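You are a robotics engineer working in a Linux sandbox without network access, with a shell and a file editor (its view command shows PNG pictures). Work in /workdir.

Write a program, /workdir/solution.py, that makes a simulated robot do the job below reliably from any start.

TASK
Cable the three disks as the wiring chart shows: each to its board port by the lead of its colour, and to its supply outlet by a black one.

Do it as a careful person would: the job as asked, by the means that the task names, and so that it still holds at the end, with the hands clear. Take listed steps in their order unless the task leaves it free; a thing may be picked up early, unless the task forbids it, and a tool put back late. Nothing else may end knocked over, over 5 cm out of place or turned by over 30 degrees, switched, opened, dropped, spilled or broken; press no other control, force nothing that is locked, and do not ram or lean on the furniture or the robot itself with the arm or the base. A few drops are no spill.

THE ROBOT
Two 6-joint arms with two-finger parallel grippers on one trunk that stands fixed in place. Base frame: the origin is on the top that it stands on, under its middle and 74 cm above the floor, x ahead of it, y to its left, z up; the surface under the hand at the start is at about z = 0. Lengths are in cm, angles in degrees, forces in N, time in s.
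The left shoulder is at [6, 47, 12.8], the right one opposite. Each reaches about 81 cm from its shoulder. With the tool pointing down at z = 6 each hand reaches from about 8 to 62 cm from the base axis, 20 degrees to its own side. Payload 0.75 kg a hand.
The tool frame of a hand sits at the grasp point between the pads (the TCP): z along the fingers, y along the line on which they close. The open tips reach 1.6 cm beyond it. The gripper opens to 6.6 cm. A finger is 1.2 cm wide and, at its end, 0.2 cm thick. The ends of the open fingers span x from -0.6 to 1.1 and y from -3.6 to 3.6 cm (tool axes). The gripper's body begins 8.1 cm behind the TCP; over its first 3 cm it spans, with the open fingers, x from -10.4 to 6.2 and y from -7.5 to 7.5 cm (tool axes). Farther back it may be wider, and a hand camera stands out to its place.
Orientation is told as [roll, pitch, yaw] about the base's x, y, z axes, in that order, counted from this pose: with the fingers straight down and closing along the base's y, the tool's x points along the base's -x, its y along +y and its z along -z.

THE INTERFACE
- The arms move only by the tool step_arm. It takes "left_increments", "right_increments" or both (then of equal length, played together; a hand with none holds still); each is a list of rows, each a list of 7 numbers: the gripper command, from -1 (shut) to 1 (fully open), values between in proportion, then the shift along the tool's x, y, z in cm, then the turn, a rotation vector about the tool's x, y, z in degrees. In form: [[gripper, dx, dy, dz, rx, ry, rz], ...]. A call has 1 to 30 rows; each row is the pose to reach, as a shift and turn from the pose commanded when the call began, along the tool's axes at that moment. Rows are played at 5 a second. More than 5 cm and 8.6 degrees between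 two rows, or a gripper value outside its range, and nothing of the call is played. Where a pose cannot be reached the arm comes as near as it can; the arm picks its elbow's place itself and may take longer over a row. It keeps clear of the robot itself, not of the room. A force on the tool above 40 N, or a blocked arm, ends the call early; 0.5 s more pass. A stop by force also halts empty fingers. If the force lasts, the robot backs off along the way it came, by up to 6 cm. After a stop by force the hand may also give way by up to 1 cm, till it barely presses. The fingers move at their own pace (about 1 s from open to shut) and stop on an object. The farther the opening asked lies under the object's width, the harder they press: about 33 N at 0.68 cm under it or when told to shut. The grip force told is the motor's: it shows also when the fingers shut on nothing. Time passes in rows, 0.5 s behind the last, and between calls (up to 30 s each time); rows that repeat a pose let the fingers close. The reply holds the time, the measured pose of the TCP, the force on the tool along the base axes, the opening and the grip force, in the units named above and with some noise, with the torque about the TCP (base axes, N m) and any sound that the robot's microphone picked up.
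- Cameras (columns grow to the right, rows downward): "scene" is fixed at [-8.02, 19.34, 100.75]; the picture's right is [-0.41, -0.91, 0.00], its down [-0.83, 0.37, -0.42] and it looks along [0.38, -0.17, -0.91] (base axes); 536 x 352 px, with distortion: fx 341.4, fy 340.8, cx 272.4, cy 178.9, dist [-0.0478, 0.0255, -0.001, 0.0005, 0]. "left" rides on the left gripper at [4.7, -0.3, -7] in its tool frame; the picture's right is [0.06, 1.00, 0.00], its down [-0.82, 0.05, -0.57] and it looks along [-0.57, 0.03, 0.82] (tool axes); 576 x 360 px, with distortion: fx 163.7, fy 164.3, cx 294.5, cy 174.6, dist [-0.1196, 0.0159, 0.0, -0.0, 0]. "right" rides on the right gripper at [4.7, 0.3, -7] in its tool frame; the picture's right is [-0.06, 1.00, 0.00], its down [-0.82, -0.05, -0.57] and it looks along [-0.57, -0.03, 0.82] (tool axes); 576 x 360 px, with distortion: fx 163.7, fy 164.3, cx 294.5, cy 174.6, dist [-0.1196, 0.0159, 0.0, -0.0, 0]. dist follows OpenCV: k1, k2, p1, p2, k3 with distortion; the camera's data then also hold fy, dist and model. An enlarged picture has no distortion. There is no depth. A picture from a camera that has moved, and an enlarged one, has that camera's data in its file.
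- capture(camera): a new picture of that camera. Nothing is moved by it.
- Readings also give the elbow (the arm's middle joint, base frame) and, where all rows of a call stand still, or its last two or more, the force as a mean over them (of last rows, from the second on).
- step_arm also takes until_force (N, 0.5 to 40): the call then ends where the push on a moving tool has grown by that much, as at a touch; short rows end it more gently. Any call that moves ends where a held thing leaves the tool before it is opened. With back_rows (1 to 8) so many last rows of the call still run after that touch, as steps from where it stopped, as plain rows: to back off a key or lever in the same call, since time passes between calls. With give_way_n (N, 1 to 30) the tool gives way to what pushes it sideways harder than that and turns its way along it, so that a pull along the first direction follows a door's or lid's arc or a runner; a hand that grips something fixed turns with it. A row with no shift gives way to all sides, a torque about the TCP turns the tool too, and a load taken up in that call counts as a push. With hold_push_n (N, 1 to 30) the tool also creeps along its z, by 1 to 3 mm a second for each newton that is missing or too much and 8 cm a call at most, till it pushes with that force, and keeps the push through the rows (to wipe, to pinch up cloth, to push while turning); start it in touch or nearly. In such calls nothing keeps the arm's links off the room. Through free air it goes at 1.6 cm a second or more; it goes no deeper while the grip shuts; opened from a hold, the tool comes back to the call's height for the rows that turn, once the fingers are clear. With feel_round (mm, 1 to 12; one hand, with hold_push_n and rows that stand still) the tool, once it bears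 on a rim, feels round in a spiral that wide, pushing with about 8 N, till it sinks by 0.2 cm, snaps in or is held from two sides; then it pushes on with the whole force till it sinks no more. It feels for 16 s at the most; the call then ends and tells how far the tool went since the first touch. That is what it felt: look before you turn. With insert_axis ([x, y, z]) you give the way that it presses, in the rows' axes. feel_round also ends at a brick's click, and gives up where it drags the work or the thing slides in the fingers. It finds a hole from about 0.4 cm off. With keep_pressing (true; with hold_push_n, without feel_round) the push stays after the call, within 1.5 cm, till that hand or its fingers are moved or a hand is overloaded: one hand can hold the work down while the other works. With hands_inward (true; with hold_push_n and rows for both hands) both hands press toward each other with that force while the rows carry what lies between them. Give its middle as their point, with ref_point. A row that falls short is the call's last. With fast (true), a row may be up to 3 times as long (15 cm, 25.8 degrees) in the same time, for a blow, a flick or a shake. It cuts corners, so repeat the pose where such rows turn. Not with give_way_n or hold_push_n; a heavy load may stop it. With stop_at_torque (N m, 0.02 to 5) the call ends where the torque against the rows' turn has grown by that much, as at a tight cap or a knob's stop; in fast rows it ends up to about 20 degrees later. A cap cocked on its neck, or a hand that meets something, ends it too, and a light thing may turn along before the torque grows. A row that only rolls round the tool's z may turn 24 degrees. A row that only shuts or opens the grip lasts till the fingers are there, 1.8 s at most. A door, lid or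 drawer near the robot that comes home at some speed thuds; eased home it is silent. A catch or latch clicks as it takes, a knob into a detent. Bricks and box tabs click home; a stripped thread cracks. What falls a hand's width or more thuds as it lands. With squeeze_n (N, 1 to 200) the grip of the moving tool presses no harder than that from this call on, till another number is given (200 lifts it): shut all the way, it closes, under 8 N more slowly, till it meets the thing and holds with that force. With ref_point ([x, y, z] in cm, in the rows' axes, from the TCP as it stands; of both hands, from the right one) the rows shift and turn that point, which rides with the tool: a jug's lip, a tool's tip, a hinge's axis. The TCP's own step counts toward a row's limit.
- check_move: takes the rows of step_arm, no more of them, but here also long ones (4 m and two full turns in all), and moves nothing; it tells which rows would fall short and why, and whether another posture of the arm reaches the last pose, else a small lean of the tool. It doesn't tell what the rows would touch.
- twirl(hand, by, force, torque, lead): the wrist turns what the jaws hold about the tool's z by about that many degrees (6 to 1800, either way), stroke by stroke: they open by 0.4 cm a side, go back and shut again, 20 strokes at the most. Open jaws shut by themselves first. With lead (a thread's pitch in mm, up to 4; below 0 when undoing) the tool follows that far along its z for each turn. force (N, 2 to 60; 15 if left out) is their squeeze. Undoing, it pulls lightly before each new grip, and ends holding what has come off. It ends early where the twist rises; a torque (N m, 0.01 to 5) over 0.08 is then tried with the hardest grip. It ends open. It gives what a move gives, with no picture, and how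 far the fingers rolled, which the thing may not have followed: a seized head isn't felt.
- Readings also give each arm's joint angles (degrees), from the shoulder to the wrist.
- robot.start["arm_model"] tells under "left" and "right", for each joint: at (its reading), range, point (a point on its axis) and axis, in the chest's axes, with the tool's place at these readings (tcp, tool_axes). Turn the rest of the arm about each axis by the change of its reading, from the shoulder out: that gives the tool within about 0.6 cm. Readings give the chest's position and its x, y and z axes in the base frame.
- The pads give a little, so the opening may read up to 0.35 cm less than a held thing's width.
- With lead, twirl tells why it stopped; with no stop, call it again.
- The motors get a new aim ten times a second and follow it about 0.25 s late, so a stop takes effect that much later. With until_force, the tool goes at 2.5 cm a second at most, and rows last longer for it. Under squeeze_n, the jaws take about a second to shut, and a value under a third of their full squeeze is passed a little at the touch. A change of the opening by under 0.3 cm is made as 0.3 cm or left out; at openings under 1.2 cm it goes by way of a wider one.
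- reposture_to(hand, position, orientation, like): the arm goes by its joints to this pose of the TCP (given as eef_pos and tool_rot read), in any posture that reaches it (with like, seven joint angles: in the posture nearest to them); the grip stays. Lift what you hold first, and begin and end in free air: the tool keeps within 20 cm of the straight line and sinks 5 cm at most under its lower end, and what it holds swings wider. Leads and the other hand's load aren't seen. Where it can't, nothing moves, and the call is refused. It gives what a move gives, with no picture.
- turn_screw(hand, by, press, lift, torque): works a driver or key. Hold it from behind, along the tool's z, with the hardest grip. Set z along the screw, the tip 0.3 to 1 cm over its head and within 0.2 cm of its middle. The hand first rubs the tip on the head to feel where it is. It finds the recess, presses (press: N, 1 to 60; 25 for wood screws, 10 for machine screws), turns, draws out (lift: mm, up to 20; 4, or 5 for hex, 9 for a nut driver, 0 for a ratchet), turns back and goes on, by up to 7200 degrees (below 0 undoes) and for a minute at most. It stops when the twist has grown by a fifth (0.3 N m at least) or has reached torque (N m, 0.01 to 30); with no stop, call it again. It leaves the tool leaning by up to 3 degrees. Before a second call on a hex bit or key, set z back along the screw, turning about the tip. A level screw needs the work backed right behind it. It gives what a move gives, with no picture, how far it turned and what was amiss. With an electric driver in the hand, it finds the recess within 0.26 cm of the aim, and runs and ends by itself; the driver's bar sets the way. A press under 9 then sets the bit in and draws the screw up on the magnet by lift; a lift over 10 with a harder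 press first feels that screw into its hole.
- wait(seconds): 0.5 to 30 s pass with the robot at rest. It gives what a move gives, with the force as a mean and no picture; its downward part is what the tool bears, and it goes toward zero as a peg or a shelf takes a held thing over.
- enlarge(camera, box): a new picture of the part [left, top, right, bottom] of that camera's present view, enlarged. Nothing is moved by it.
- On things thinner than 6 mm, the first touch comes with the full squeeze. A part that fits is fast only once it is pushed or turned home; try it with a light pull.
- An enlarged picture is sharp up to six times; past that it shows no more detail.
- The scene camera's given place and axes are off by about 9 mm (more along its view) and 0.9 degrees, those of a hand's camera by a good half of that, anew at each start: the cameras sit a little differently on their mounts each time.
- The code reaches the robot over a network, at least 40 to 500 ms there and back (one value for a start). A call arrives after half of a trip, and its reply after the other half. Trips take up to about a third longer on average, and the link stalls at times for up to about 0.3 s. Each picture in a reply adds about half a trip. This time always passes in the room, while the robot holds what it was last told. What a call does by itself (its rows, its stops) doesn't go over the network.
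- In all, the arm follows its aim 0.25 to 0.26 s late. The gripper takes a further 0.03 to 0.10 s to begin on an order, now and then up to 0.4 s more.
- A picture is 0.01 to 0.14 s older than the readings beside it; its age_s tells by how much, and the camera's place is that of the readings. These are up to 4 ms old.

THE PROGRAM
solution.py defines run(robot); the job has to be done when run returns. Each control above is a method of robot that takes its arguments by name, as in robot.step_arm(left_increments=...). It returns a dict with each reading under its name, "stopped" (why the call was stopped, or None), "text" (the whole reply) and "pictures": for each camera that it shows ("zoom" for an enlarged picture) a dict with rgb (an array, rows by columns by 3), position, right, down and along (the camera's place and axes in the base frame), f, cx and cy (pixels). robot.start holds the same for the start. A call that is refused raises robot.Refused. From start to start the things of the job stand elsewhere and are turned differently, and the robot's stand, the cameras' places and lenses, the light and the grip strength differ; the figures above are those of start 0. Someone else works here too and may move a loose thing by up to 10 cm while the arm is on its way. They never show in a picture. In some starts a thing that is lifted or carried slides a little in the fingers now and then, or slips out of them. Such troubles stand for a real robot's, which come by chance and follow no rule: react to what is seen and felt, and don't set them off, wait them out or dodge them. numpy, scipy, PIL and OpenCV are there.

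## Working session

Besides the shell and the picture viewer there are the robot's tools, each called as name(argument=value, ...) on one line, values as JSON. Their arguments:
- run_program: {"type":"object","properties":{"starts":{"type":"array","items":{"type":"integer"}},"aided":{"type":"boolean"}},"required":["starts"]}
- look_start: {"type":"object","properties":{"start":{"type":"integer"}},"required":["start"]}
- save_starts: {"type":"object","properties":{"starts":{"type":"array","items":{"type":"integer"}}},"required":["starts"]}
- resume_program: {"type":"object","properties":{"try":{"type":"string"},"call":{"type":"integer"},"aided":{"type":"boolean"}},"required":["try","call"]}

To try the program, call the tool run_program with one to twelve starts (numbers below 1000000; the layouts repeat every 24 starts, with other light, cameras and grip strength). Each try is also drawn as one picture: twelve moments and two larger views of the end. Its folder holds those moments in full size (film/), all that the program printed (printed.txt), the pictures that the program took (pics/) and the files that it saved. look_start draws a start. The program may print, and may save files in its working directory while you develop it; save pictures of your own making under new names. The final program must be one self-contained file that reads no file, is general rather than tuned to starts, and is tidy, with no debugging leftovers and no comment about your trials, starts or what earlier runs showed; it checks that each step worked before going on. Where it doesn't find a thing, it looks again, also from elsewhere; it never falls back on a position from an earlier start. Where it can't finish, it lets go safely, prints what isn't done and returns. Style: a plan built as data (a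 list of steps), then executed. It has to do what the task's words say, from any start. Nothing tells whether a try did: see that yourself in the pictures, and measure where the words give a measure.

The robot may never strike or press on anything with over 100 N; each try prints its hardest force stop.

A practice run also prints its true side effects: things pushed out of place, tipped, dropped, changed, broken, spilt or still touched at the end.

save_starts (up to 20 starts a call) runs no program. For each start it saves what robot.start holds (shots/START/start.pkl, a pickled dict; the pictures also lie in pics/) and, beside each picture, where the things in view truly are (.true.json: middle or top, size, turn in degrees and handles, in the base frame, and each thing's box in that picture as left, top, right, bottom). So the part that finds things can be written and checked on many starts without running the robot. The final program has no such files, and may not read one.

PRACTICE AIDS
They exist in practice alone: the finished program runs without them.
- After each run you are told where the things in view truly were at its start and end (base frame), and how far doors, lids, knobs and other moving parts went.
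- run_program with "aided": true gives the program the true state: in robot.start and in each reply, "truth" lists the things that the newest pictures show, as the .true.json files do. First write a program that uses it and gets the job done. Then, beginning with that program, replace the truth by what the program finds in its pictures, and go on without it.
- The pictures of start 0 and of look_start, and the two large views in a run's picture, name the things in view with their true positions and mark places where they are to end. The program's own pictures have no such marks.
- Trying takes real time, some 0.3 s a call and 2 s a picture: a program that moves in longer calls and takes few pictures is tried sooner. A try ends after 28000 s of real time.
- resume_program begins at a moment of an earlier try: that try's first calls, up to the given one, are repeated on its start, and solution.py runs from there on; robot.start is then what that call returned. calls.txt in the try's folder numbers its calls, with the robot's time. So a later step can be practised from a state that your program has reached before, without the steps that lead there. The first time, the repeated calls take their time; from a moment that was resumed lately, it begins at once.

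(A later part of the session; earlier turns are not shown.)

```bash
cd /workdir && cat src/20_picture.py src/30_tray.py src/50_arm.py
```

```text
# ---------------------------------------------------------------- pictures and edge models

class Picture:
    """An undistorted picture. camera is the pose of the axes right, down and along."""

    def __init__(self, data, camera):
        self.rgb, self.camera = data["rgb"], camera
        self.f, self.centre = data["f"], np.array([data["cx"], data["cy"]])
        self.size = np.array(self.rgb.shape[1::-1])
        self.root = np.sqrt(self.rgb.astype(np.float32))
        self.soft = cv2.GaussianBlur(self.root, (0, 0), 0.8)
        self.covered = np.zeros(self.rgb.shape[:2], np.uint8)

    def pixels(self, local):
        """Where points given in the camera's axes show."""
        return local[..., :2] / np.maximum(local[..., 2:], 1e-3) * self.f + self.centre

    def project(self, points):
        return self.pixels(apply(inverse(self.camera), points))

    def rays(self, pixels):
        xy = (np.asarray(pixels, float) - self.centre) / self.f
        return np.concatenate([xy, np.ones_like(xy[..., :1])], -1) @ self.camera[:3, :3].T

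    def on_level(self, pixels, z):
        rays, eye = self.rays(pixels), self.camera[:3, 3]
        return eye + rays * (z - eye[2]) / np.minimum(rays[..., 2:], -1e-6)

    def shows(self, pixels, border=3):
        inside = ((pixels > border) & (pixels < self.size - 1 - border)).all(-1)
        u, v = np.moveaxis(np.clip(pixels, 0, self.size - 1).astype(int), -1, 0)
        return inside & (self.covered[v, u] == 0)

    def cover(self, points):
        """Mark what lies within the outline of these points as hidden."""
        cv2.fillConvexPoly(self.covered, cv2.convexHull(self.project(points).round().astype(np.int32)), 1)

    def flat(self, image, plane, size, step):
        """The image as it lies on the xy plane of a pose, with that pose's origin in the middle."""
        x, y = ((np.arange(n) - (n - 1) / 2) * step for n in size)
        grid = np.stack(np.broadcast_arrays(x[None], y[:, None], 0.0), -1)
        pixels = self.project(apply(plane, grid))
        return sample(image, pixels), self.shows(pixels, 0)


def sample(image, pixels):
    u = np.clip(pixels, -1, 2000).astype(np.float32)
    return cv2.remap(image, u[..., 0], u[..., 1], cv2.INTER_LINEAR,
                     borderMode=cv2.BORDER_REPLICATE)


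def box_edges(box):
    x, y, z = box[:2], box[2:4], box[4:]
    return ([((x[0], b, c), (x[1], b, c)) for b in y for c in z]
            + [((a, y[0], c), (a, y[1], c)) for a in x for c in z]
            + [((a, b, z[0]), (a, b, z[1])) for a in x for b in y])


def outline(corners):
    return list(zip(corners, corners[1:] + corners[:1]))


def hidden_by(boxes, eye, points, shrink=0.035):
    """Which points lie behind one of the boxes (x0, x1, y0, y1, z0, z1), seen from eye."""
    boxes = np.asarray(boxes, float).reshape(-1, 6)
    d = (points - eye)[:, None]
    d = np.where(np.abs(d) < 1e-9, 1e-9, d)
    t0, t1 = (boxes[:, 0::2] + shrink - eye) / d, (boxes[:, 1::2] - shrink - eye) / d
    enter, leave = np.minimum(t0, t1).max(2), np.maximum(t0, t1).min(2)
    return ((enter < leave) & (enter < 1) & (leave > 0)).any(1)


class Shape:
    """Straight edges and the boxes that hide them. An edge may name a point on its brighter side."""

    def __init__(self):
        self.edges, self.bright, self.boxes = [], [], []

    def add(self, edges, bright=None):
        self.edges += edges
        self.bright += [(math.nan,) * 3 if bright is None else bright] * len(edges)

    def add_label(self, corners):
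        self.add(outline(corners), tuple(np.mean(corners, 0)))

    def add_box(self, box):
        self.boxes.append(box)
        self.add(box_edges(box))

    def marks(self, picture, place, spacing=7):
        """Points along the edges that show with the shape at place (camera's axes): each one's
        position in the shape, pixel, normal, whether that points to the brighter side, and edge."""
        edges = np.array(self.edges, float)
        ends = apply(place, edges)
        lengths = np.linalg.norm(ends[:, 1] - ends[:, 0], axis=1)
        depth = np.maximum(ends[..., 2].mean(1), 3.0)
        counts = np.clip(lengths * picture.f / depth / spacing, 2, 40).astype(int)
        index = np.repeat(np.arange(len(edges)), counts)
        t = np.concatenate([(np.arange(n) + 1) / (n + 1) for n in counts])[:, None]
        along = (edges[:, 1] - edges[:, 0])[index]
        points = edges[index, 0] + t * along
        local = apply(place, points)
        pixels = picture.pixels(local)
        tangent = picture.pixels(apply(place, points + 0.001 * along)) - pixels
        stretch = np.linalg.norm(tangent, axis=1) + 1e-12
        normals = tangent[:, ::-1] * (-1, 1) / stretch[:, None]
        keep = (local[:, 2] > 1.5) & picture.shows(pixels) & (stretch * 1000 > counts[index])
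        keep[keep] = ~hidden_by(self.boxes, inverse(place)[:3, 3], points[keep])
        bright = np.array(self.bright, float)[index]
        known = ~np.isnan(bright[:, 0])
        inward = picture.pixels(apply(place, points + 0.01 * np.nan_to_num(bright - points))) - pixels
        normals[(inward * normals).sum(1) < 0] *= -1
        return points[keep], pixels[keep], normals[keep], known[keep], index[keep]


def steps_across(picture, pixels, normals, known, reach):
    """The strength of the picture's step at offsets along each normal."""
    offsets = np.arange(-reach - 1, reach + 1.01, 0.5)
    line = pixels[:, None] + offsets[:, None] * normals[:, None]
    along = (normals[:, ::-1] * (-1, 1))[:, None]
    profile = sum(sample(picture.soft, line + k * along) for k in (-2, 0, 2)) / 3
    slope = profile[:, 2:] - profile[:, :-2]
    strength = np.where(known[:, None], slope.sum(2) / 1.73, np.linalg.norm(slope, axis=2))
    return offsets[1:-1], strength


def nearest_steps(offsets, strength, reach):
    """Offset and strength of the best step in each row, preferring near ones."""
    inner = strength[:, 1:-1]
    peaks = np.where((inner >= strength[:, 2:]) & (inner > strength[:, :-2]), inner, 0)
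    best = (peaks * np.exp(-0.85 * (offsets[1:-1] / reach) ** 2)).argmax(1)
    rows = np.arange(len(best))
    a, b, c = (strength[rows, best + k] for k in range(3))
    fine = np.clip(0.25 * (a - c) / np.minimum(a - 2 * b + c, -1e-6), -0.5, 0.5)
    return offsets[best + 1] + fine, peaks[rows, best]


def fit_shape(shape, views, guess, spread, reaches, weak=0.3):
    """Fit a shape's pose to its edges in views, a list of (picture, pose of its camera).

    spread holds the expected errors of the guess along and about the shape's axes. Returns the
    pose and the share of edge points that lie on a step."""
    T, share = guess, 0.0
    stiffness = np.diag(1 / np.square(spread))
    for reach in reaches:
        found = []
        for picture, camera in views:
            points, pixels, normals, known, _ = shape.marks(picture, inverse(camera) @ T)
            if len(points):
                offset, strength = nearest_steps(*steps_across(picture, pixels, normals, known, reach), reach)
                weight = np.clip(strength - weak, 0, 1) * np.where(known, 1.0, 0.5)
                found.append((picture, inverse(camera), points, pixels + offset[:, None] * normals, normals, weight))
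        if not found:
            return guess, 0.0
        scale = max(0.3 * reach, 0.7)
        for _ in range(4):
            H, g, hits = stiffness.copy(), stiffness @ difference(T, guess), []
            for picture, view, points, seen, normals, weight in found:
                place = view @ T
                local = apply(place, points)
                error = ((seen - picture.pixels(local)) * normals).sum(1)
                slope = np.c_[normals, -(normals * local[:, :2]).sum(1) / local[:, 2]]
                slope = slope * (picture.f / local[:, 2:]) @ place[:3, :3]
                J = np.c_[slope, np.cross(points, slope)]
                w = weight / (1 + (error / scale) ** 2) / (2.5 * scale) ** 2
                H += J.T @ (J * w[:, None])
                g += J.T @ (w * error)
                hits.append((np.abs(error) < 1.0) & (weight > 0))
            T = T @ motion(np.linalg.solve(H, g))
        share = float(np.concatenate(hits).mean())
    return T, share


def best_slide(shape, picture, place, reach):
    """The slide of the shape's image, in pixels, that lays its edges best on the picture's."""
    _, pixels, normals, known, _ = shape.marks(picture, place, 10)
    if not len(pixels):
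        return np.zeros(2), 0.0
    step = max(1, round(reach / 16))
    grey = cv2.GaussianBlur(picture.root.mean(2), (0, 0), 0.5 + 0.6 * step)
    slopes = np.dstack([cv2.Sobel(grey, cv2.CV_32F, *order) for order in ((1, 0), (0, 1))]) * step / 4
    k = np.arange(-reach, reach + 1, step, dtype=float)
    slides = np.stack(np.meshgrid(k, k), -1).reshape(-1, 2)
    across = np.einsum("psk,pk->ps", sample(slopes, pixels[:, None] + slides), normals)
    score = np.where(known[:, None], np.clip(across, -2, 2), np.minimum(np.abs(across), 1)).mean(0)
    return slides[score.argmax()], float(score.max())


# ---------------------------------------------------------------- the tray

# Tray frame: origin on the table under the row of board ports, x toward the disks, y to the left.
PLATE = (-11.06, 11.83, -16.47, 16.47, 0.0, 0.86)
BOARD = (-10.38, 3.58, 0.72, 15.70, 1.63, 1.79)
SUPPLY = (-10.35, -0.44, -15.67, -2.23, 0.86, 7.10)
HEAT_SINK = (-9.39, -5.8, 9.07, 13.0, 1.79, 3.24)
PORT_Y = (12.7, 8.2, 3.7)
OUTLET_Y = (-4.51, -9.01, -13.51)
DISK_Y = (10.5, 0.0, -10.5)
DISK_X, DISK_TOP = 8.89, 11.15


def level_rectangle(x0, x1, y0, y1, z):
    return [(x0, y0, z), (x0, y1, z), (x1, y1, z), (x1, y0, z)]


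def tray_shape():
    shape = Shape()
    for box in (PLATE, BOARD, SUPPLY):
        shape.add_box(box)
    shape.boxes.append(HEAT_SINK)
    for y in PORT_Y:
        shape.add_label(level_rectangle(-3.51, -1.27, y - 1.12, y + 1.12, BOARD[5]))
        shape.add_box((-0.43, 0.43, y - 0.9, y + 0.9, BOARD[5], 2.65))
    for y in OUTLET_Y:
        shape.add_label(level_rectangle(-5.41, -3.37, y - 1.01, y + 1.01, SUPPLY[5]))
        shape.boxes.append((-2.63, -1.47, y - 0.9, y + 0.9, SUPPLY[5], 7.96))
    for y in DISK_Y:
        shape.add_label([(8.41, y + side * 3.02, z) for side, z in ((-1, 3.14), (1, 3.14), (1, 10.71), (-1, 10.71))])
        shape.add_box((8.42, 9.36, y - 3.5, y + 3.5, 2.72, DISK_TOP))
        shape.add_box((8.13, 9.65, y - 3.8, y + 3.8, PLATE[5], 2.72))
        shape.add_box((8.46, 9.32, y + 0.9, y + 2.7, DISK_TOP, 11.99))
        shape.boxes.append((8.46, 9.32, y - 2.75, y - 0.05, DISK_TOP, 11.99))
    return shape


TRAY, TRAY_REACHES = tray_shape(), (9, 7, 5, 4, 3, 2, 2)


def tray_features(picture):
    """Brightness and greenness, each of about unit contrast."""
    red, green, blue = np.moveaxis(picture.soft, 2, 0)
    return np.dstack([picture.soft.mean(2) / 6, (green - np.maximum(red, blue * 0.95)) / 2.0])


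def top_template(box, labels, green, step):
    """How the top of the board or the supply looks from above, and the labels' places in it."""
    middle = np.array([box[0] + box[1], box[2] + box[3]]) / 2
    x, y = (middle[k] + np.arange(-n, n + 1) * step for k, n in enumerate(
        (round((box[1] - box[0] + 1.6) / 2 / step), round((box[3] - box[2] + 1.6) / 2 / step))))
    x, y = np.meshgrid(x, y)
    inside = (x > box[0]) & (x < box[1]) & (y > box[2]) & (y < box[3])
    template = np.dstack([np.where(inside, 0.0, 0.5), np.where(inside, green, 0.0)])
    for lx, ly in labels:
        template[(np.abs(x - lx) < 1.05) & (np.abs(y - ly) < 1.05)] = (1.2, 0.0)
    return template.astype(np.float32), middle


def refit_tray(picture, tray, shift, angle):
    """The pose of a tray that is within about this shift and angle of a pose, and the fit's share."""
    slide, _ = best_slide(TRAY, picture, inverse(picture.camera) @ tray, 32)
    turn = picture.camera @ pose(rotation=rot(np.array([-slide[1], slide[0], 0]) / picture.f)) @ inverse(picture.camera)
    centre = picture.on_level(picture.size / 2, 5)
    return fit_shape(TRAY, [(picture, picture.camera)], shifted(tray, apply(turn, centre) - centre),
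                     np.array([shift] * 3 + [angle] * 3), TRAY_REACHES)


def find_tray(picture, middle):
    """The tray's pose from a picture that shows the board and the supply, and the fit's share."""
    step, size = 0.33, (130, 200)
    parts = [(BOARD, [(-2.4, y) for y in PORT_Y], 1.0), (SUPPLY, [(-4.4, y) for y in OUTLET_Y], 0.0)]
    templates = [top_template(*part, step) for part in parts]
    features, best = tray_features(picture), (-1.0,)
    for yaw in np.arange(-36, 37, 4) * DEG:
        maps = []
        for (box, _, _), (template, offset) in zip(parts, templates):
            plane = pose((*middle, box[5]), rot_z(yaw)) @ pose((*offset, 0))
            flat, _ = picture.flat(features, plane, np.add(size, template.shape[1::-1]) - 1, step)
            flat += np.random.default_rng(0).normal(0, 0.03, flat.shape).astype(np.float32)
            maps.append(cv2.matchTemplate(flat, template, cv2.TM_CCOEFF_NORMED))
        total = maps[0] + cv2.dilate(maps[1], np.ones((11, 11), np.uint8))
        row, column = np.unravel_index(total.argmax(), total.shape)
        if total[row, column] > best[0]:
            near = np.full_like(total, -1)
            window = np.s_[max(row - 5, 0):row + 6, max(column - 5, 0):column + 6]
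            near[window] = maps[1][window]
            cells = [(column, row), np.unravel_index(near.argmax(), near.shape)[::-1]]
            best = (total[row, column], [pose((*middle, 0), rot_z(yaw)) @ pose(
                (*((np.array(cell) - (np.array(size) - 1) / 2) * step), 0)) for cell in cells])
    points = [[(*label, box[5]) for label in labels] for box, labels, _ in parts]
    seen = picture.project(np.concatenate([apply(T, p) for T, p in zip(best[1], points)]))
    points, guess = np.concatenate(points), best[1][0]
    spread = np.array([2, 2, 1.5, 3 * DEG, 3 * DEG, 4 * DEG])
    d = least_squares(lambda d: np.r_[(picture.project(apply(guess @ motion(d), points)) - seen).ravel() / 2,
                                      d / spread], np.zeros(6)).x
    return fit_shape(TRAY, [(picture, picture.camera)], guess @ motion(d), spread, (7, 6, 5, 4, 3, 2, 2))


# ---------------------------------------------------------------- the arms

OPEN, TIP = 6.6, 1.6
FINGERS = pose((0.3, 0, 0.1))  # the hand's frame, on the fingers' middle line, in the tool frame
SIGHT = rot_y(-8 * DEG)[:, 2]  # the camera's line of sight past the fingers, in the tool's axes
# By how much the command must lead a joint that falls or rises, for friction and weight.
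LEAD_FALLING = np.array([-0.12, -1.5, -0.6, -0.4, -0.35, -0.1]) * DEG
LEAD_RISING = np.array([0.12, -0.2, -0.2, 0.1, 0.3, 0.1]) * DEG
STIFFNESS = np.array([150, 250, 350, 70, 100, 20]) * 100  # of the joints, in N cm per radian
JOINT_MARGIN = 4 * DEG
STRAIGHT_WRIST = 10 * DEG  # with the wrist bent less than this, the tool's pose doesn't fix the joints


def camera_pose(data):
    return pose(data["position"], Rotation.from_matrix(
        np.column_stack([data["right"], data["down"], data["along"]])).as_matrix())


def finger_corners(opening, side):
    """The corners of a fingertip's outline as its camera sees it, from outside to inside."""
    y = opening / 2
    return [(1.02, side * (y + 1.57), TIP - 3), (0.52, side * y, TIP),
            (-0.52, side * y, TIP), (-2.0, side * (y + 0.41), TIP - 4)]


def finger_shape(opening):
    shape = Shape()
    for side in (1, -1):
        corners = finger_corners(opening, side)
        for edge, outside in zip(outline(corners), ((3, 0, 5), (0, 0, 5), (-2, 0, 0))):
            shape.add([edge], outside)
    return shape


class Arm:
    """One arm: what it was told, what it reads, and where its fingers and its camera truly are.

    The true joint angles are the readings plus offsets; bend leads from the tool frame that they
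    give to the hand's frame at the fingers; mount is the camera's pose in the hand's frame."""

    def __init__(self, side, start):
        self.side, self.lens = side, start["pictures"][side]
        shoulder = np.add(start["chest position"], start["arm_model"][side]["point"][1])
        self.chain = Chain(shoulder, 1 if side == "right" else -1)
        self.offsets, self.bend = np.zeros(6), FINGERS
        self.read(start)
        self.given_mount = inverse(self.reading) @ camera_pose(self.lens)
        self.mount = inverse(FINGERS) @ self.given_mount
        self.opening, self.load, self.miss = OPEN, np.zeros(3), np.eye(4)
        self.in_step = False  # whether the arm's command is known exactly
        self.take_command(self.reading, self.joints)

    def read(self, reply):
        def value(name):
            return np.array(reply[f"{self.side}_{name}"], float)

        turn = Rotation.from_euler("xyz", value("tool_rot"), degrees=True).as_matrix()
        self.reading = pose(value("eef_pos"), turn @ pointing(0, 0))
        self.joints = np.delete(value("joint angles"), 2) * DEG
        self.width, self.force = float(value("gripper_width")), value("contact_force")

    def take_command(self, tool, near):
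        """Note that the arm is told to be at this pose of the tool, with its joints near these."""
        self.command, self.lead, self.strain = tool, np.zeros(6), np.zeros(6)
        self.told = next((q for q in self.chain.solve(tool) if np.abs(q - near).max() < 5 * DEG), near)

    def truly(self, reading, joints):
        """The hand's pose for a reading of the tool's pose and of the joints."""
        return reading @ inverse(self.chain.tool(joints)) @ self.hand_at(joints + self.offsets)

    def hand_at(self, angles):
        return self.chain.tool(angles) @ self.bend

    @property
    def hand(self):
        return self.truly(self.reading, self.joints)

    @property
    def aim(self):
        """The true joint angles that the present command stands for."""
        return self.told + self.offsets

    def postures(self, hand, near=None, slack=1.0):
        """The joint angles within range that put the hand at this pose, nearest first."""
        near = self.aim if near is None else near
        low, high = JOINT_LOW + JOINT_MARGIN * slack, JOINT_HIGH - JOINT_MARGIN * slack
        found = [q for q in self.chain.solve(hand @ inverse(self.bend))
                 if (q - self.offsets > low).all() and (q - self.offsets < high).all()
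                 and abs(q[4] - self.offsets[4]) > STRAIGHT_WRIST + 5 * DEG * slack]
        return sorted(found, key=lambda q: np.abs(q - near).sum())

    def track(self, hands, start=None, slack=1.0):
        """Joint angles along straight lines through these poses, or None if the arm can't follow."""
        path = [self.aim if start is None else start]
        for goal in hands:
            origin = self.hand_at(path[-1])
            distance, angle = gap(origin, goal)
            count = math.ceil(max(distance / 1.5, angle / (5 * DEG), 1))
            for k in range(1, count + 1):
                found = self.postures(between(origin, goal, k / count), path[-1], slack)
                if not found or np.abs(found[0] - path[-1]).max() > 35 * DEG:
                    return None
                path.append(found[0])

    def strain_for(self, point, force):
        """By how much the joints' commands must lead them for the hand to press at a point of its frame."""
        moves = [apply(self.hand_at(self.aim + step), point) - apply(self.hand_at(self.aim), point) for step in 1e-4 * np.eye(6)]
        return np.array(moves) @ force / 1e-4 / STIFFNESS

    def rows(self, path, strains):
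        """Rows of step_arm for a path of true joint angles, and the state after the last of them."""
        told, lead, rows = self.told, self.lead, []
        for angles, strain in zip(path, strains):
            lead = np.clip(lead + 3 * (angles - self.offsets - told), LEAD_FALLING, LEAD_RISING)
            told = angles - self.offsets
            command = self.chain.tool(told + lead + strain)
            step = difference(self.command, command)
            rows.append([self.opening / OPEN * 2 - 1, *step[:3].tolist(), *(step[3:] / DEG).tolist()])
        return rows, (told, lead, strain, command)

    def watching(self, target, azimuth, pitch, distance):
        """The hand's pose in which its camera looks past the fingers at a target."""
        R = pointing(azimuth, pitch)
        return pose(target - R @ (self.mount[:3, 3] + distance * SIGHT), R)

    def frame(self, points):
        """The box round these points in the camera's own picture."""
        lens = self.lens
        local = apply(inverse(self.hand @ self.mount), points)
        xy = local[:, :2] / np.maximum(local[:, 2:], 1.0)
        r2 = np.minimum((xy ** 2).sum(1, keepdims=True), 6)
        pixels = xy * (1 + lens["dist"][0] * r2 + lens["dist"][1] * r2 ** 2) * lens["f"] + (lens["cx"], lens["cy"])
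        size = np.array(lens["rgb"].shape[1::-1], float)
        low, high = np.clip(pixels.min(0), 0, size), np.clip(pixels.max(0), 0, size)
        half = size * max(((high - low) / size).max(), 1 / 6) / 2
        middle = np.clip((low + high) / 2, half, size - half)
        return np.r_[middle - half, middle + half].tolist()

    def cover_fingers(self, picture):
        for side in (1, -1):
            corners = picture.pixels(apply(inverse(self.mount), finger_corners(self.width, side)))
            inner = corners[3] + unit(corners[3] - corners[2]) * 1500
            polygon = np.vstack([corners[0] + (side * 1500, 0), corners, inner, inner + (side * 1500, 0)])
            polygon = polygon.round().astype(np.int32)
            cv2.fillPoly(picture.covered, [polygon], 1)
            cv2.polylines(picture.covered, [polygon], True, 1, 5)

    def find_mount(self, pictures):
        """Tie the camera to the open fingers, from like pictures of them against unlike grounds."""
        first = pictures[0]
        rgb = np.max([picture.rgb for picture in pictures], axis=0)
        picture = Picture({"rgb": rgb, "f": first.f, "cx": first.centre[0], "cy": first.centre[1]}, self.given_mount)
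        shape, best = finger_shape(self.width), (-1.0, None)
        for depth in np.arange(-2.0, 2.01, 0.2):
            place = pose((0, 0, depth)) @ inverse(self.given_mount) @ FINGERS
            slide, score = best_slide(shape, picture, place, 96)
            if score > best[0]:
                best = (score, shifted(place, (*(slide * apply(place, (0, 0, TIP))[2] / picture.f), 0)))
        spread = np.array([1, 1, 1, 0.02 * DEG, 0.02 * DEG, 0.02 * DEG])
        place, _ = fit_shape(shape, [(picture, np.eye(4))], best[1], spread, (12, 8, 6))
        spread[3:] = 0.4 * DEG
        place, share = fit_shape(shape, [(picture, np.eye(4))], place, spread, (4, 3, 2))
        if share < 0.6:
            raise Trouble(f"the {self.side} camera doesn't show its fingers clearly")
        self.mount = inverse(place)


def calibrate(arms, sightings, tray):
    """Fit the arms' offsets and the tray's pose to sightings of the tray; returns that pose.

    A sighting holds the arm, its reading, its joint readings and the tray's pose in its camera."""
    spread = np.r_[[0.6, 0.3, 0.5, 1, 1, 1], [0.15] * 3, [0.3] * 3] * np.r_[[2 * DEG] * 6, [1] * 3, [DEG] * 3]
    middle = pose((0, 0, 4))

    def adopt(x):
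        for arm, part in zip(arms, x[4:].reshape(2, 12) * spread):
            arm.offsets, arm.bend = part[:6], FINGERS @ motion(part[6:])
        return pose((tray[0, 3] + x[0], tray[1, 3] + x[1], x[2]), rot_z(x[3] * DEG + yaw_of(tray)))

    def residuals(x):
        place = adopt(x) @ middle
        errors = np.array([difference(place, arm.truly(reading, joints) @ arm.mount @ seen @ middle)
                           for arm, reading, joints, seen in sightings]) / np.r_[[0.15] * 3, [0.35 * DEG] * 3]
        return np.r_[(errors / (1 + errors ** 2 / 9) ** 0.25).ravel(), x[2] / 0.2, x[4:]]

    return adopt(least_squares(residuals, np.zeros(28), max_nfev=8).x)
```

```bash
cd /workdir && cat src/10_geometry.py src/40_plug.py
```

```text
"""Cable three disks to their board ports and supply outlets, as the wiring chart shows.

Lengths are in cm, angles in radians unless a name or a comment says otherwise.
Poses are 4 x 4 matrices.
"""
import collections
import copy
import itertools
import math
import re

import cv2
import numpy as np
from scipy import ndimage
from scipy.optimize import least_squares
from scipy.spatial.transform import Rotation

DEG = math.pi / 180
UP = np.array([0.0, 0.0, 1.0])


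class Trouble(Exception):
    """A step did not work."""


def attempt(action, *arguments):
    """Tells whether an action went through without trouble."""
    try:
        action(*arguments)
    except Trouble as trouble:
        print(f"{action.__name__}: {trouble}")
        return False
    return True


# ---------------------------------------------------------------- geometry

def unit(v):
    v = np.asarray(v, float)
    return v / np.linalg.norm(v)


def pose(position=(0, 0, 0), rotation=None):
    T = np.eye(4)
    T[:3, 3] = position
    if rotation is not None:
        T[:3, :3] = rotation
    return T


def inverse(T):
    return pose(-T[:3, :3].T @ T[:3, 3], T[:3, :3].T)


def apply(T, points):
    return np.asarray(points, float) @ T[:3, :3].T + T[:3, 3]


def shifted(T, shift):
    return pose(T[:3, 3] + shift, T[:3, :3])


def rot_in_plane(a, i, j):
    R = np.zeros(np.shape(a) + (3, 3))
    R[..., i, i] = R[..., j, j] = np.cos(a)
    R[..., j, i], R[..., i, j], R[..., 3 - i - j, 3 - i - j] = np.sin(a), -np.sin(a), 1.0
    return R


def rot_y(a):
    return rot_in_plane(a, 2, 0)


def rot_z(a):
    return rot_in_plane(a, 0, 1)


def pointing(azimuth, pitch):
    """Axes whose z points down, swung up by pitch toward the azimuth, with y level."""
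    return rot_z(azimuth) @ rot_y(math.pi - pitch)


def rot(vector):
    return cv2.Rodrigues(np.asarray(vector, float))[0]


def rotvec(R):
    return Rotation.from_matrix(R).as_rotvec()


def axes(z, y):
    """The rotation with this z axis whose y axis is nearest to y."""
    z = unit(z)
    y = unit(np.asarray(y, float) - z * np.dot(y, z))
    return np.column_stack([np.cross(y, z), y, z])


def heading(a):
    return np.array([math.cos(a), math.sin(a), 0.0])


def yaw_of(T):
    return math.atan2(T[1, 0], T[0, 0])


def wrap(a, period=2 * math.pi):
    return (a + period / 2) % period - period / 2


def difference(A, B):
    """Shift and turn from A to B, along A's axes."""
    D = inverse(A) @ B
    return np.r_[D[:3, 3], rotvec(D[:3, :3])]


def motion(d):
    return pose(d[:3], rot(d[3:]))


def between(A, B, t):
    return A @ motion(difference(A, B) * t)


def gap(A, B):
    """Distance and angle between two poses."""
    d = difference(A, B)
    return np.linalg.norm(d[:3]), np.linalg.norm(d[3:])


# ---------------------------------------------------------------- kinematics

UPPER_ARM, FOREARM, HAND, CRANK = math.hypot(30, 6), 30.0, 20.0, math.atan2(6, 30)
# The ranges within which an arm follows its rows freely.
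JOINT_LOW = np.array([-175, -104, 32, -175, -89, -175]) * DEG
JOINT_HIGH = np.array([175, 70, 158, 175, 126, 175]) * DEG


class Chain:
    """The six joints of one arm. sign is 1 for the right arm and -1 for its mirror image."""

    def __init__(self, shoulder, sign):
        self.shoulder, self.sign = np.asarray(shoulder, float), sign

    def links(self, q):
        """Elbow, wrist, TCP and tool axes for one set of joint angles or for rows of them."""
        q = np.transpose(q)
        swing = rot_z(self.sign * q[0])
        elbow = self.shoulder + (swing @ rot_y(q[1] + CRANK))[..., 2] * UPPER_ARM
        forearm = swing @ rot_y(q[1] + q[2])
        wrist = elbow + forearm[..., 2] * FOREARM
        R = forearm @ rot_z(self.sign * q[3]) @ rot_y(q[4]) @ rot_z(self.sign * q[5])
        return elbow, wrist, wrist + R[..., 2] * HAND, R

    def tool(self, q):
        return pose(*self.links(q)[2:])

    def solve(self, T):
        """The two sets of joint angles that give the tool this pose, or none."""
        d = T[:3, 3] - T[:3, 2] * HAND - self.shoulder
        c = (d @ d - UPPER_ARM ** 2 - FOREARM ** 2) / (2 * UPPER_ARM * FOREARM)
        if abs(c) > 1:
            return []
        bend, swing = math.acos(c), math.atan2(d[1], d[0])
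        lean = math.atan2(math.hypot(d[0], d[1]), d[2]) - math.atan2(
            FOREARM * math.sin(bend), UPPER_ARM + FOREARM * c)
        M = (rot_z(swing) @ rot_y(lean + bend)).T @ T[:3, :3]
        return [np.array([self.sign * swing, lean - CRANK, bend + CRANK,
                          self.sign * math.atan2(k * M[1, 2], k * M[0, 2]),
                          k * math.acos(min(1.0, max(-1.0, M[2, 2]))),
                          self.sign * math.atan2(k * M[2, 1], -k * M[2, 0])]) for k in (1, -1)]


# ---------------------------------------------------------------- plugs

NOSE, LENGTH, RADIUS, BEVEL = 0.745, 3.0, 0.08, 0.075
# Colours as the logarithms of red over green and of green over blue.
HUES = {"table": (0.23, 0.40), "black": (0.02, 0.05), "red": (0.85, 0.17),
        "yellow": (0.19, 1.05), "blue": (-0.55, -0.44), "green": (-0.4, 0.34)}


def corners_of(box):
    return np.array(list(itertools.product(box[:2], box[2:4], box[4:])), float)


class Plug:
    """A kind of plug. Its frame lies at the tip of the nose, z pointing on, y along the width."""

    def __init__(self, name, thickness, width, nose_thickness, nose_width, nose=NOSE):
        self.name, self.thickness, self.width, self.nose_width = name, thickness, width, nose_width
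        x, y, nx, ny = thickness / 2, width / 2, nose_thickness / 2, nose_width / 2
        self.body = corners_of((RADIUS - x, x - RADIUS, RADIUS - y, y - RADIUS, RADIUS - LENGTH, -nose - RADIUS))
        self.nose = np.vstack([corners_of((-nx, nx, -ny, ny, -nose, -BEVEL)),
                               corners_of((BEVEL - nx, nx - BEVEL, BEVEL - ny, ny - BEVEL, -BEVEL, 0))])
        self.tail = corners_of((-0.25, 0.25, -0.25, 0.25, -LENGTH - 1, -LENGTH))
        self.boxes = [(-x, x, -y, y, -LENGTH, -nose), (BEVEL - nx, nx - BEVEL, BEVEL - ny, ny - BEVEL, -nose - 0.1, 0),
                      (-0.35, 0.35, -0.4, 0.4, -LENGTH - 1.5, 0.1 - LENGTH)]
        self.outlines = [(self.body, RADIUS), (self.nose, 0.0)]

    def sunk(self):
        """This kind with its nose out of sight in a socket."""
        kind = copy.copy(self)
        kind.outlines, kind.boxes = self.outlines[:1], self.boxes[::2]
        return kind

    def marks(self, picture, place, spacing=5):
        """As Shape.marks, for the outlines of the body and the nose."""
        shape, eye = Shape(), inverse(place)[:3, 3]
        shape.boxes = self.boxes
        for corners, radius in self.outlines:
            hull = cv2.convexHull(picture.pixels(apply(place, corners)).astype(np.float32), returnPoints=False)
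            for a, b in outline(list(corners[hull[:, 0]])):
                normal = unit(np.cross(a - eye, b - eye))
                normal *= radius * np.sign(normal @ (a - corners.mean(0)))
                if radius or max(a[2], b[2]) > -0.1:
                    shape.add([(a + normal, b + normal)])
        return shape.marks(picture, place, spacing)

    def drawn(self, R, step, half):
        """Body with tail, nose, and a ring round both, seen along z with the plug turned by R."""
        layers = []
        for parts in ((self.body + np.sign(self.body - self.body.mean(0)) * RADIUS * 0.7, self.tail), (self.nose,)):
            layer = np.zeros((2 * half + 1,) * 2, np.uint8)
            for corners in parts:
                pixels = ((corners + (0, 0, LENGTH / 2)) @ R.T)[:, :2] / step + half
                cv2.fillConvexPoly(layer, cv2.convexHull((pixels * 16).round().astype(np.int32)), 1, shift=4)
            layers.append(layer)
        both = layers[0] | layers[1]
        ring = cv2.dilate(both, disc(0.5 / step)) - cv2.dilate(both, disc(0.1 / step))
        return [np.float32(layer / max(layer.sum(), 1)) for layer in (layers[0], both - layers[0], ring)]


DATA = Plug("data", 0.8, 1.6, 0.53, 1.4)
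WIDE = Plug("wide", 0.8, 2.5, 0.53, 2.3)
THICK = Plug("thick", 1.08, 1.6, 0.81, 1.3, 0.785)
MIDDLE = pose((0, 0, -LENGTH / 2))


def disc(radius):
    return cv2.getStructuringElement(cv2.MORPH_ELLIPSE, (2 * round(radius) + 1,) * 2)


def kinds_of(colour):
    return (WIDE, THICK) if colour == "black" else (DATA,)


def colour_masks(picture):
    """For each colour of a lead, and for the table, which pixels have it."""
    light = np.log(picture.soft ** 2 + 4)
    hue = light[..., :2] - light[..., 1:]
    wood = np.linalg.norm(hue - HUES["table"], axis=2) < 0.16
    level = 110.0
    if wood.mean() > 0.05:
        hue -= np.clip(np.median(hue[wood], axis=0) - HUES["table"], -0.1, 0.1)
        level = np.median(picture.rgb[wood])
    label = np.argmin([np.linalg.norm(hue - value, axis=2) for value in HUES.values()], axis=0)
    masks = {name: label == k for k, name in enumerate(HUES)}
    dark = picture.rgb.max(2) < 0.4 * level
    masks["black"] = (masks["black"] & (picture.rgb.min(2) < 1.15 * level)) | (masks["table"] & dark)
    return {name: mask.astype(np.float32) for name, mask in masks.items()}


def match_plug(views, colour, points, choices):
    """The best of choices, pairs of a kind and a rotation, for a plug with its middle at one of points.

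    views are pairs of a picture and its masks. Returns a score of up to 1, the kind and the pose."""
    step, half, centre = 0.08, 36, points.mean(0)
    scores = np.zeros((len(choices), len(points)), np.float32)
    for picture, masks in views:
        eye = picture.camera[:3, 3]
        plane = pose(centre, axes(centre - eye, picture.camera[:3, 1]))
        local = (points - eye) @ plane[:3, :3]
        cells = (local[:, :2] / local[:, 2:] * np.linalg.norm(centre - eye) / step).round().astype(int)
        reach = np.abs(cells).max()
        (own, shown), (dark, _) = (picture.flat(masks[name], plane, (2 * (half + reach) + 1,) * 2, step)
                                   for name in (colour, "black"))
        own, dark = (np.where(shown, layer, 0.3).astype(np.float32) for layer in (own, dark))
        for row, (kind, R) in zip(scores, choices):
            body, nose, ring = kind.drawn(plane[:3, :3].T @ R, step, half)
            score = (cv2.matchTemplate(own, 0.7 * body - ring, cv2.TM_CCORR)
                     + cv2.matchTemplate(dark, 0.3 * nose, cv2.TM_CCORR))
            row += score[cells[:, 1] + reach, cells[:, 0] + reach] / len(views)
    choice, point = np.unravel_index(scores.argmax(), scores.shape)
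    kind, R = choices[choice]
    return float(scores.max()), kind, pose(points[point], R) @ inverse(MIDDLE)


def grid(centre, reaches, step):
    return np.stack(np.meshgrid(*(np.arange(-reach, reach + 1e-6, step) for reach in reaches)), -1).reshape(-1, 3) + centre


def middle_of(place):
    return apply(place, MIDDLE[:3, 3])


def fit_plug(kind, pictures, guess, spread, error=0.25):
    """Fit a plug that is within about error of guess to its outline in pictures."""
    last = pictures[-1]
    reach = np.clip(error * last.f / np.linalg.norm(guess[:3, 3] - last.camera[:3, 3]), 3, 24)
    reaches = np.geomspace(reach, max(2.0, reach / 6), 6).round().astype(int)
    return fit_shape(kind, [(picture, picture.camera) for picture in pictures], guess, np.array(spread), reaches)


def refit_plug(picture, colour, kind, guess, spread, error):
    """Fit a plug that may have shifted by error, seeking it by its colour and by its outline."""
    points = apply(guess, grid(MIDDLE[:3, 3], (0, error, error), 0.1))
    starts = [guess, match_plug([(picture, colour_masks(picture))], colour, points, [(kind, guess[:3, :3])])[2]]
    starts += [guess @ MIDDLE @ pose(rotation=rot_y(k * spread[4])) @ inverse(MIDDLE) for k in (-3, 3)]
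    local = inverse(picture.camera) @ guess
    for depth in np.array([-1.5, 0, 1.5]) * spread[0]:
        place = shifted(local, unit(middle_of(local)) * depth)
        scale = middle_of(place)[2] / picture.f
        slide, _ = best_slide(kind, picture, place, round(error / scale))
        starts.append(picture.camera @ shifted(place, (*(slide * scale), 0)))
    fits = [fit_plug(kind, [picture], start, spread) for start in starts]
    best = max(fits, key=lambda fit: fit[1] - 0.04 * abs(difference(guess, fit[0])[4]) / max(spread[4], 3 * DEG))
    return fit_plug(kind, [picture], best[0], spread, 0.12)


def lying(azimuth):
    """The axes of a plug that lies flat with its nose toward azimuth."""
    return pointing(azimuth + math.pi, -90 * DEG)


Sighting = collections.namedtuple("Sighting", "score colour kind place")
LYING_SPREAD = (0.15, 0.5, 0.5, 10 * DEG, 2 * DEG, 2 * DEG)


def plugs_on_table(picture, colours, centre, size, free):
    """Sightings of plugs in a window on the table. free tells which points may hold one."""
    step, masks, eye = 0.1, colour_masks(picture), picture.camera[:3, 3]
    plane, cells, found = pose((*centre[:2], 0.5)), (np.array(size) / step).astype(int), []
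    for colour in colours:
        flat, shown = picture.flat(masks[colour], plane, cells, step)
        depth = ndimage.distance_transform_edt(cv2.morphologyEx(
            ((flat > 0.5) & shown).astype(np.uint8), cv2.MORPH_CLOSE, disc(1))) * step
        depth = cv2.GaussianBlur(depth, (0, 0), 2.0)
        peaks = (depth > 0.4) & (depth < 1.6) & (depth >= cv2.dilate(depth, disc(14)))
        for row, column in np.argwhere(peaks):
            point = apply(plane, (*((column, row) - (cells - 1) / 2) * step, 0))
            if not free(point):
                continue
            choices = [(kind, lying(azimuth * DEG)) for kind in kinds_of(colour) for azimuth in range(0, 360, 10)]
            score, kind, place = match_plug([(picture, masks)], colour, grid(point, (0.9, 0.9, 0), 0.1), choices)
            if score > 0.5:
                ray = middle_of(place) - eye
                place = shifted(place, ray * ((kind.thickness / 2 - eye[2]) / ray[2] - 1))
                place, share = fit_plug(kind, [picture], place, LYING_SPREAD)
                found.append(Sighting(score * share, colour, kind, place))
    return found


def cables_on_table(picture, colour, centre, size, free):
    """Points of cables in a window on the table, each with the cable's azimuth there."""
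    step = 0.1
    plane, cells = pose((*centre[:2], 0.25)), (np.array(size) / step).astype(int)
    flat, shown = picture.flat(colour_masks(picture)[colour], plane, cells, step)
    mask = ((flat > 0.5) & shown).astype(np.uint8)
    thick = cv2.dilate(cv2.erode(mask, disc(5)), disc(20))
    points = (np.argwhere(cv2.erode(mask, disc(1)) > thick)[:, ::-1] - (cells - 1) / 2) * step + centre[:2]
    found = []
    for point in points[np.unique((points / 2.5).round(), axis=0, return_index=True)[1]]:
        near = points[np.linalg.norm(points - point, axis=1) < 1.5]
        middle = np.r_[near.mean(0), 0.25]
        _, extents, directions = np.linalg.svd((near - middle[:2]) / math.sqrt(len(near)), full_matrices=False)
        if extents[0] > 0.7 and extents[-1] < 0.2 and free(middle):
            found.append((middle, math.atan2(directions[0, 1], directions[0, 0])))
    return found


HANGING_SPREAD = (0.5, 0.5, 0.5, 8 * DEG, 8 * DEG, 12 * DEG)
# How a plug may be turned at the end of a bent and twisted cable.
BENDS = np.array([rot(heading(2 * math.pi * side / count) * tilt * DEG) @ rot_z(twist * DEG)
                  for tilt, count in ((0, 1), (22, 6), (44, 11), (66, 15), (88, 16))
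                  for side in range(count) for twist in range(-60, 91, 30)])


def blob(views, colour, points):
    """Of points, the one at which all views show a patch of a plug's size in this colour."""
    values = []
    for picture, masks in views:
        scale = picture.f / np.linalg.norm(points.mean(0) - picture.camera[:3, 3])
        inner, outer = (cv2.GaussianBlur(masks[colour], (0, 0), size * scale) for size in (0.45, 1.8))
        pixels = picture.project(points)
        u, v = np.clip(pixels, 0, picture.size - 1).astype(int).T
        values.append(np.where(picture.shows(pixels), (inner - outer)[v, u], 0))
    return points[(np.min(values, axis=0) + np.mean(values, axis=0)).argmax()]


def hanging_plug(pictures, colour, kind, guess, space):
    """The score and the pose of a plug that hangs at one of the points of space, from pictures from unlike sides."""
    def match(points, R, turns):
        return match_plug(views, colour, points, [(kind, R @ turn) for turn in turns])[::2]

    def small_turns(*angles):
        return [rot(np.array(turn) * DEG) for turn in itertools.product(*angles)]

    def refined(place):
        score, place = match(grid(middle_of(place), [0.8] * 3, 0.16), place[:3, :3], small_turns((-10, 0, 10), (-10, 0, 10), [0]))
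        fits = [fit_plug(kind, pictures, place @ MIDDLE @ pose(rotation=turn) @ inverse(MIDDLE), HANGING_SPREAD, 0.3)
                for turn in small_turns((-7, 7), (-8, 8), (-22, 0, 22))]
        place, share = fit_plug(kind, pictures, max(fits, key=lambda fit: fit[1])[0], HANGING_SPREAD, 0.15)
        return score * share, place

    views, R = [(picture, colour_masks(picture)) for picture in pictures], guess[:3, :3]
    found = [refined(match(space, R, small_turns((-18, 0, 18), (-18, 0, 18), [0]))[1])]
    if found[0][0] < 0.45:
        found += [refined(match(grid(centre, [0.9] * 3, 0.18), R, turns)[1])
                  for centre in (middle_of(found[0][1]), blob(views, colour, space)) for turns in np.split(BENDS, [42, 108])]
    return max(found, key=lambda fit: fit[0])
```

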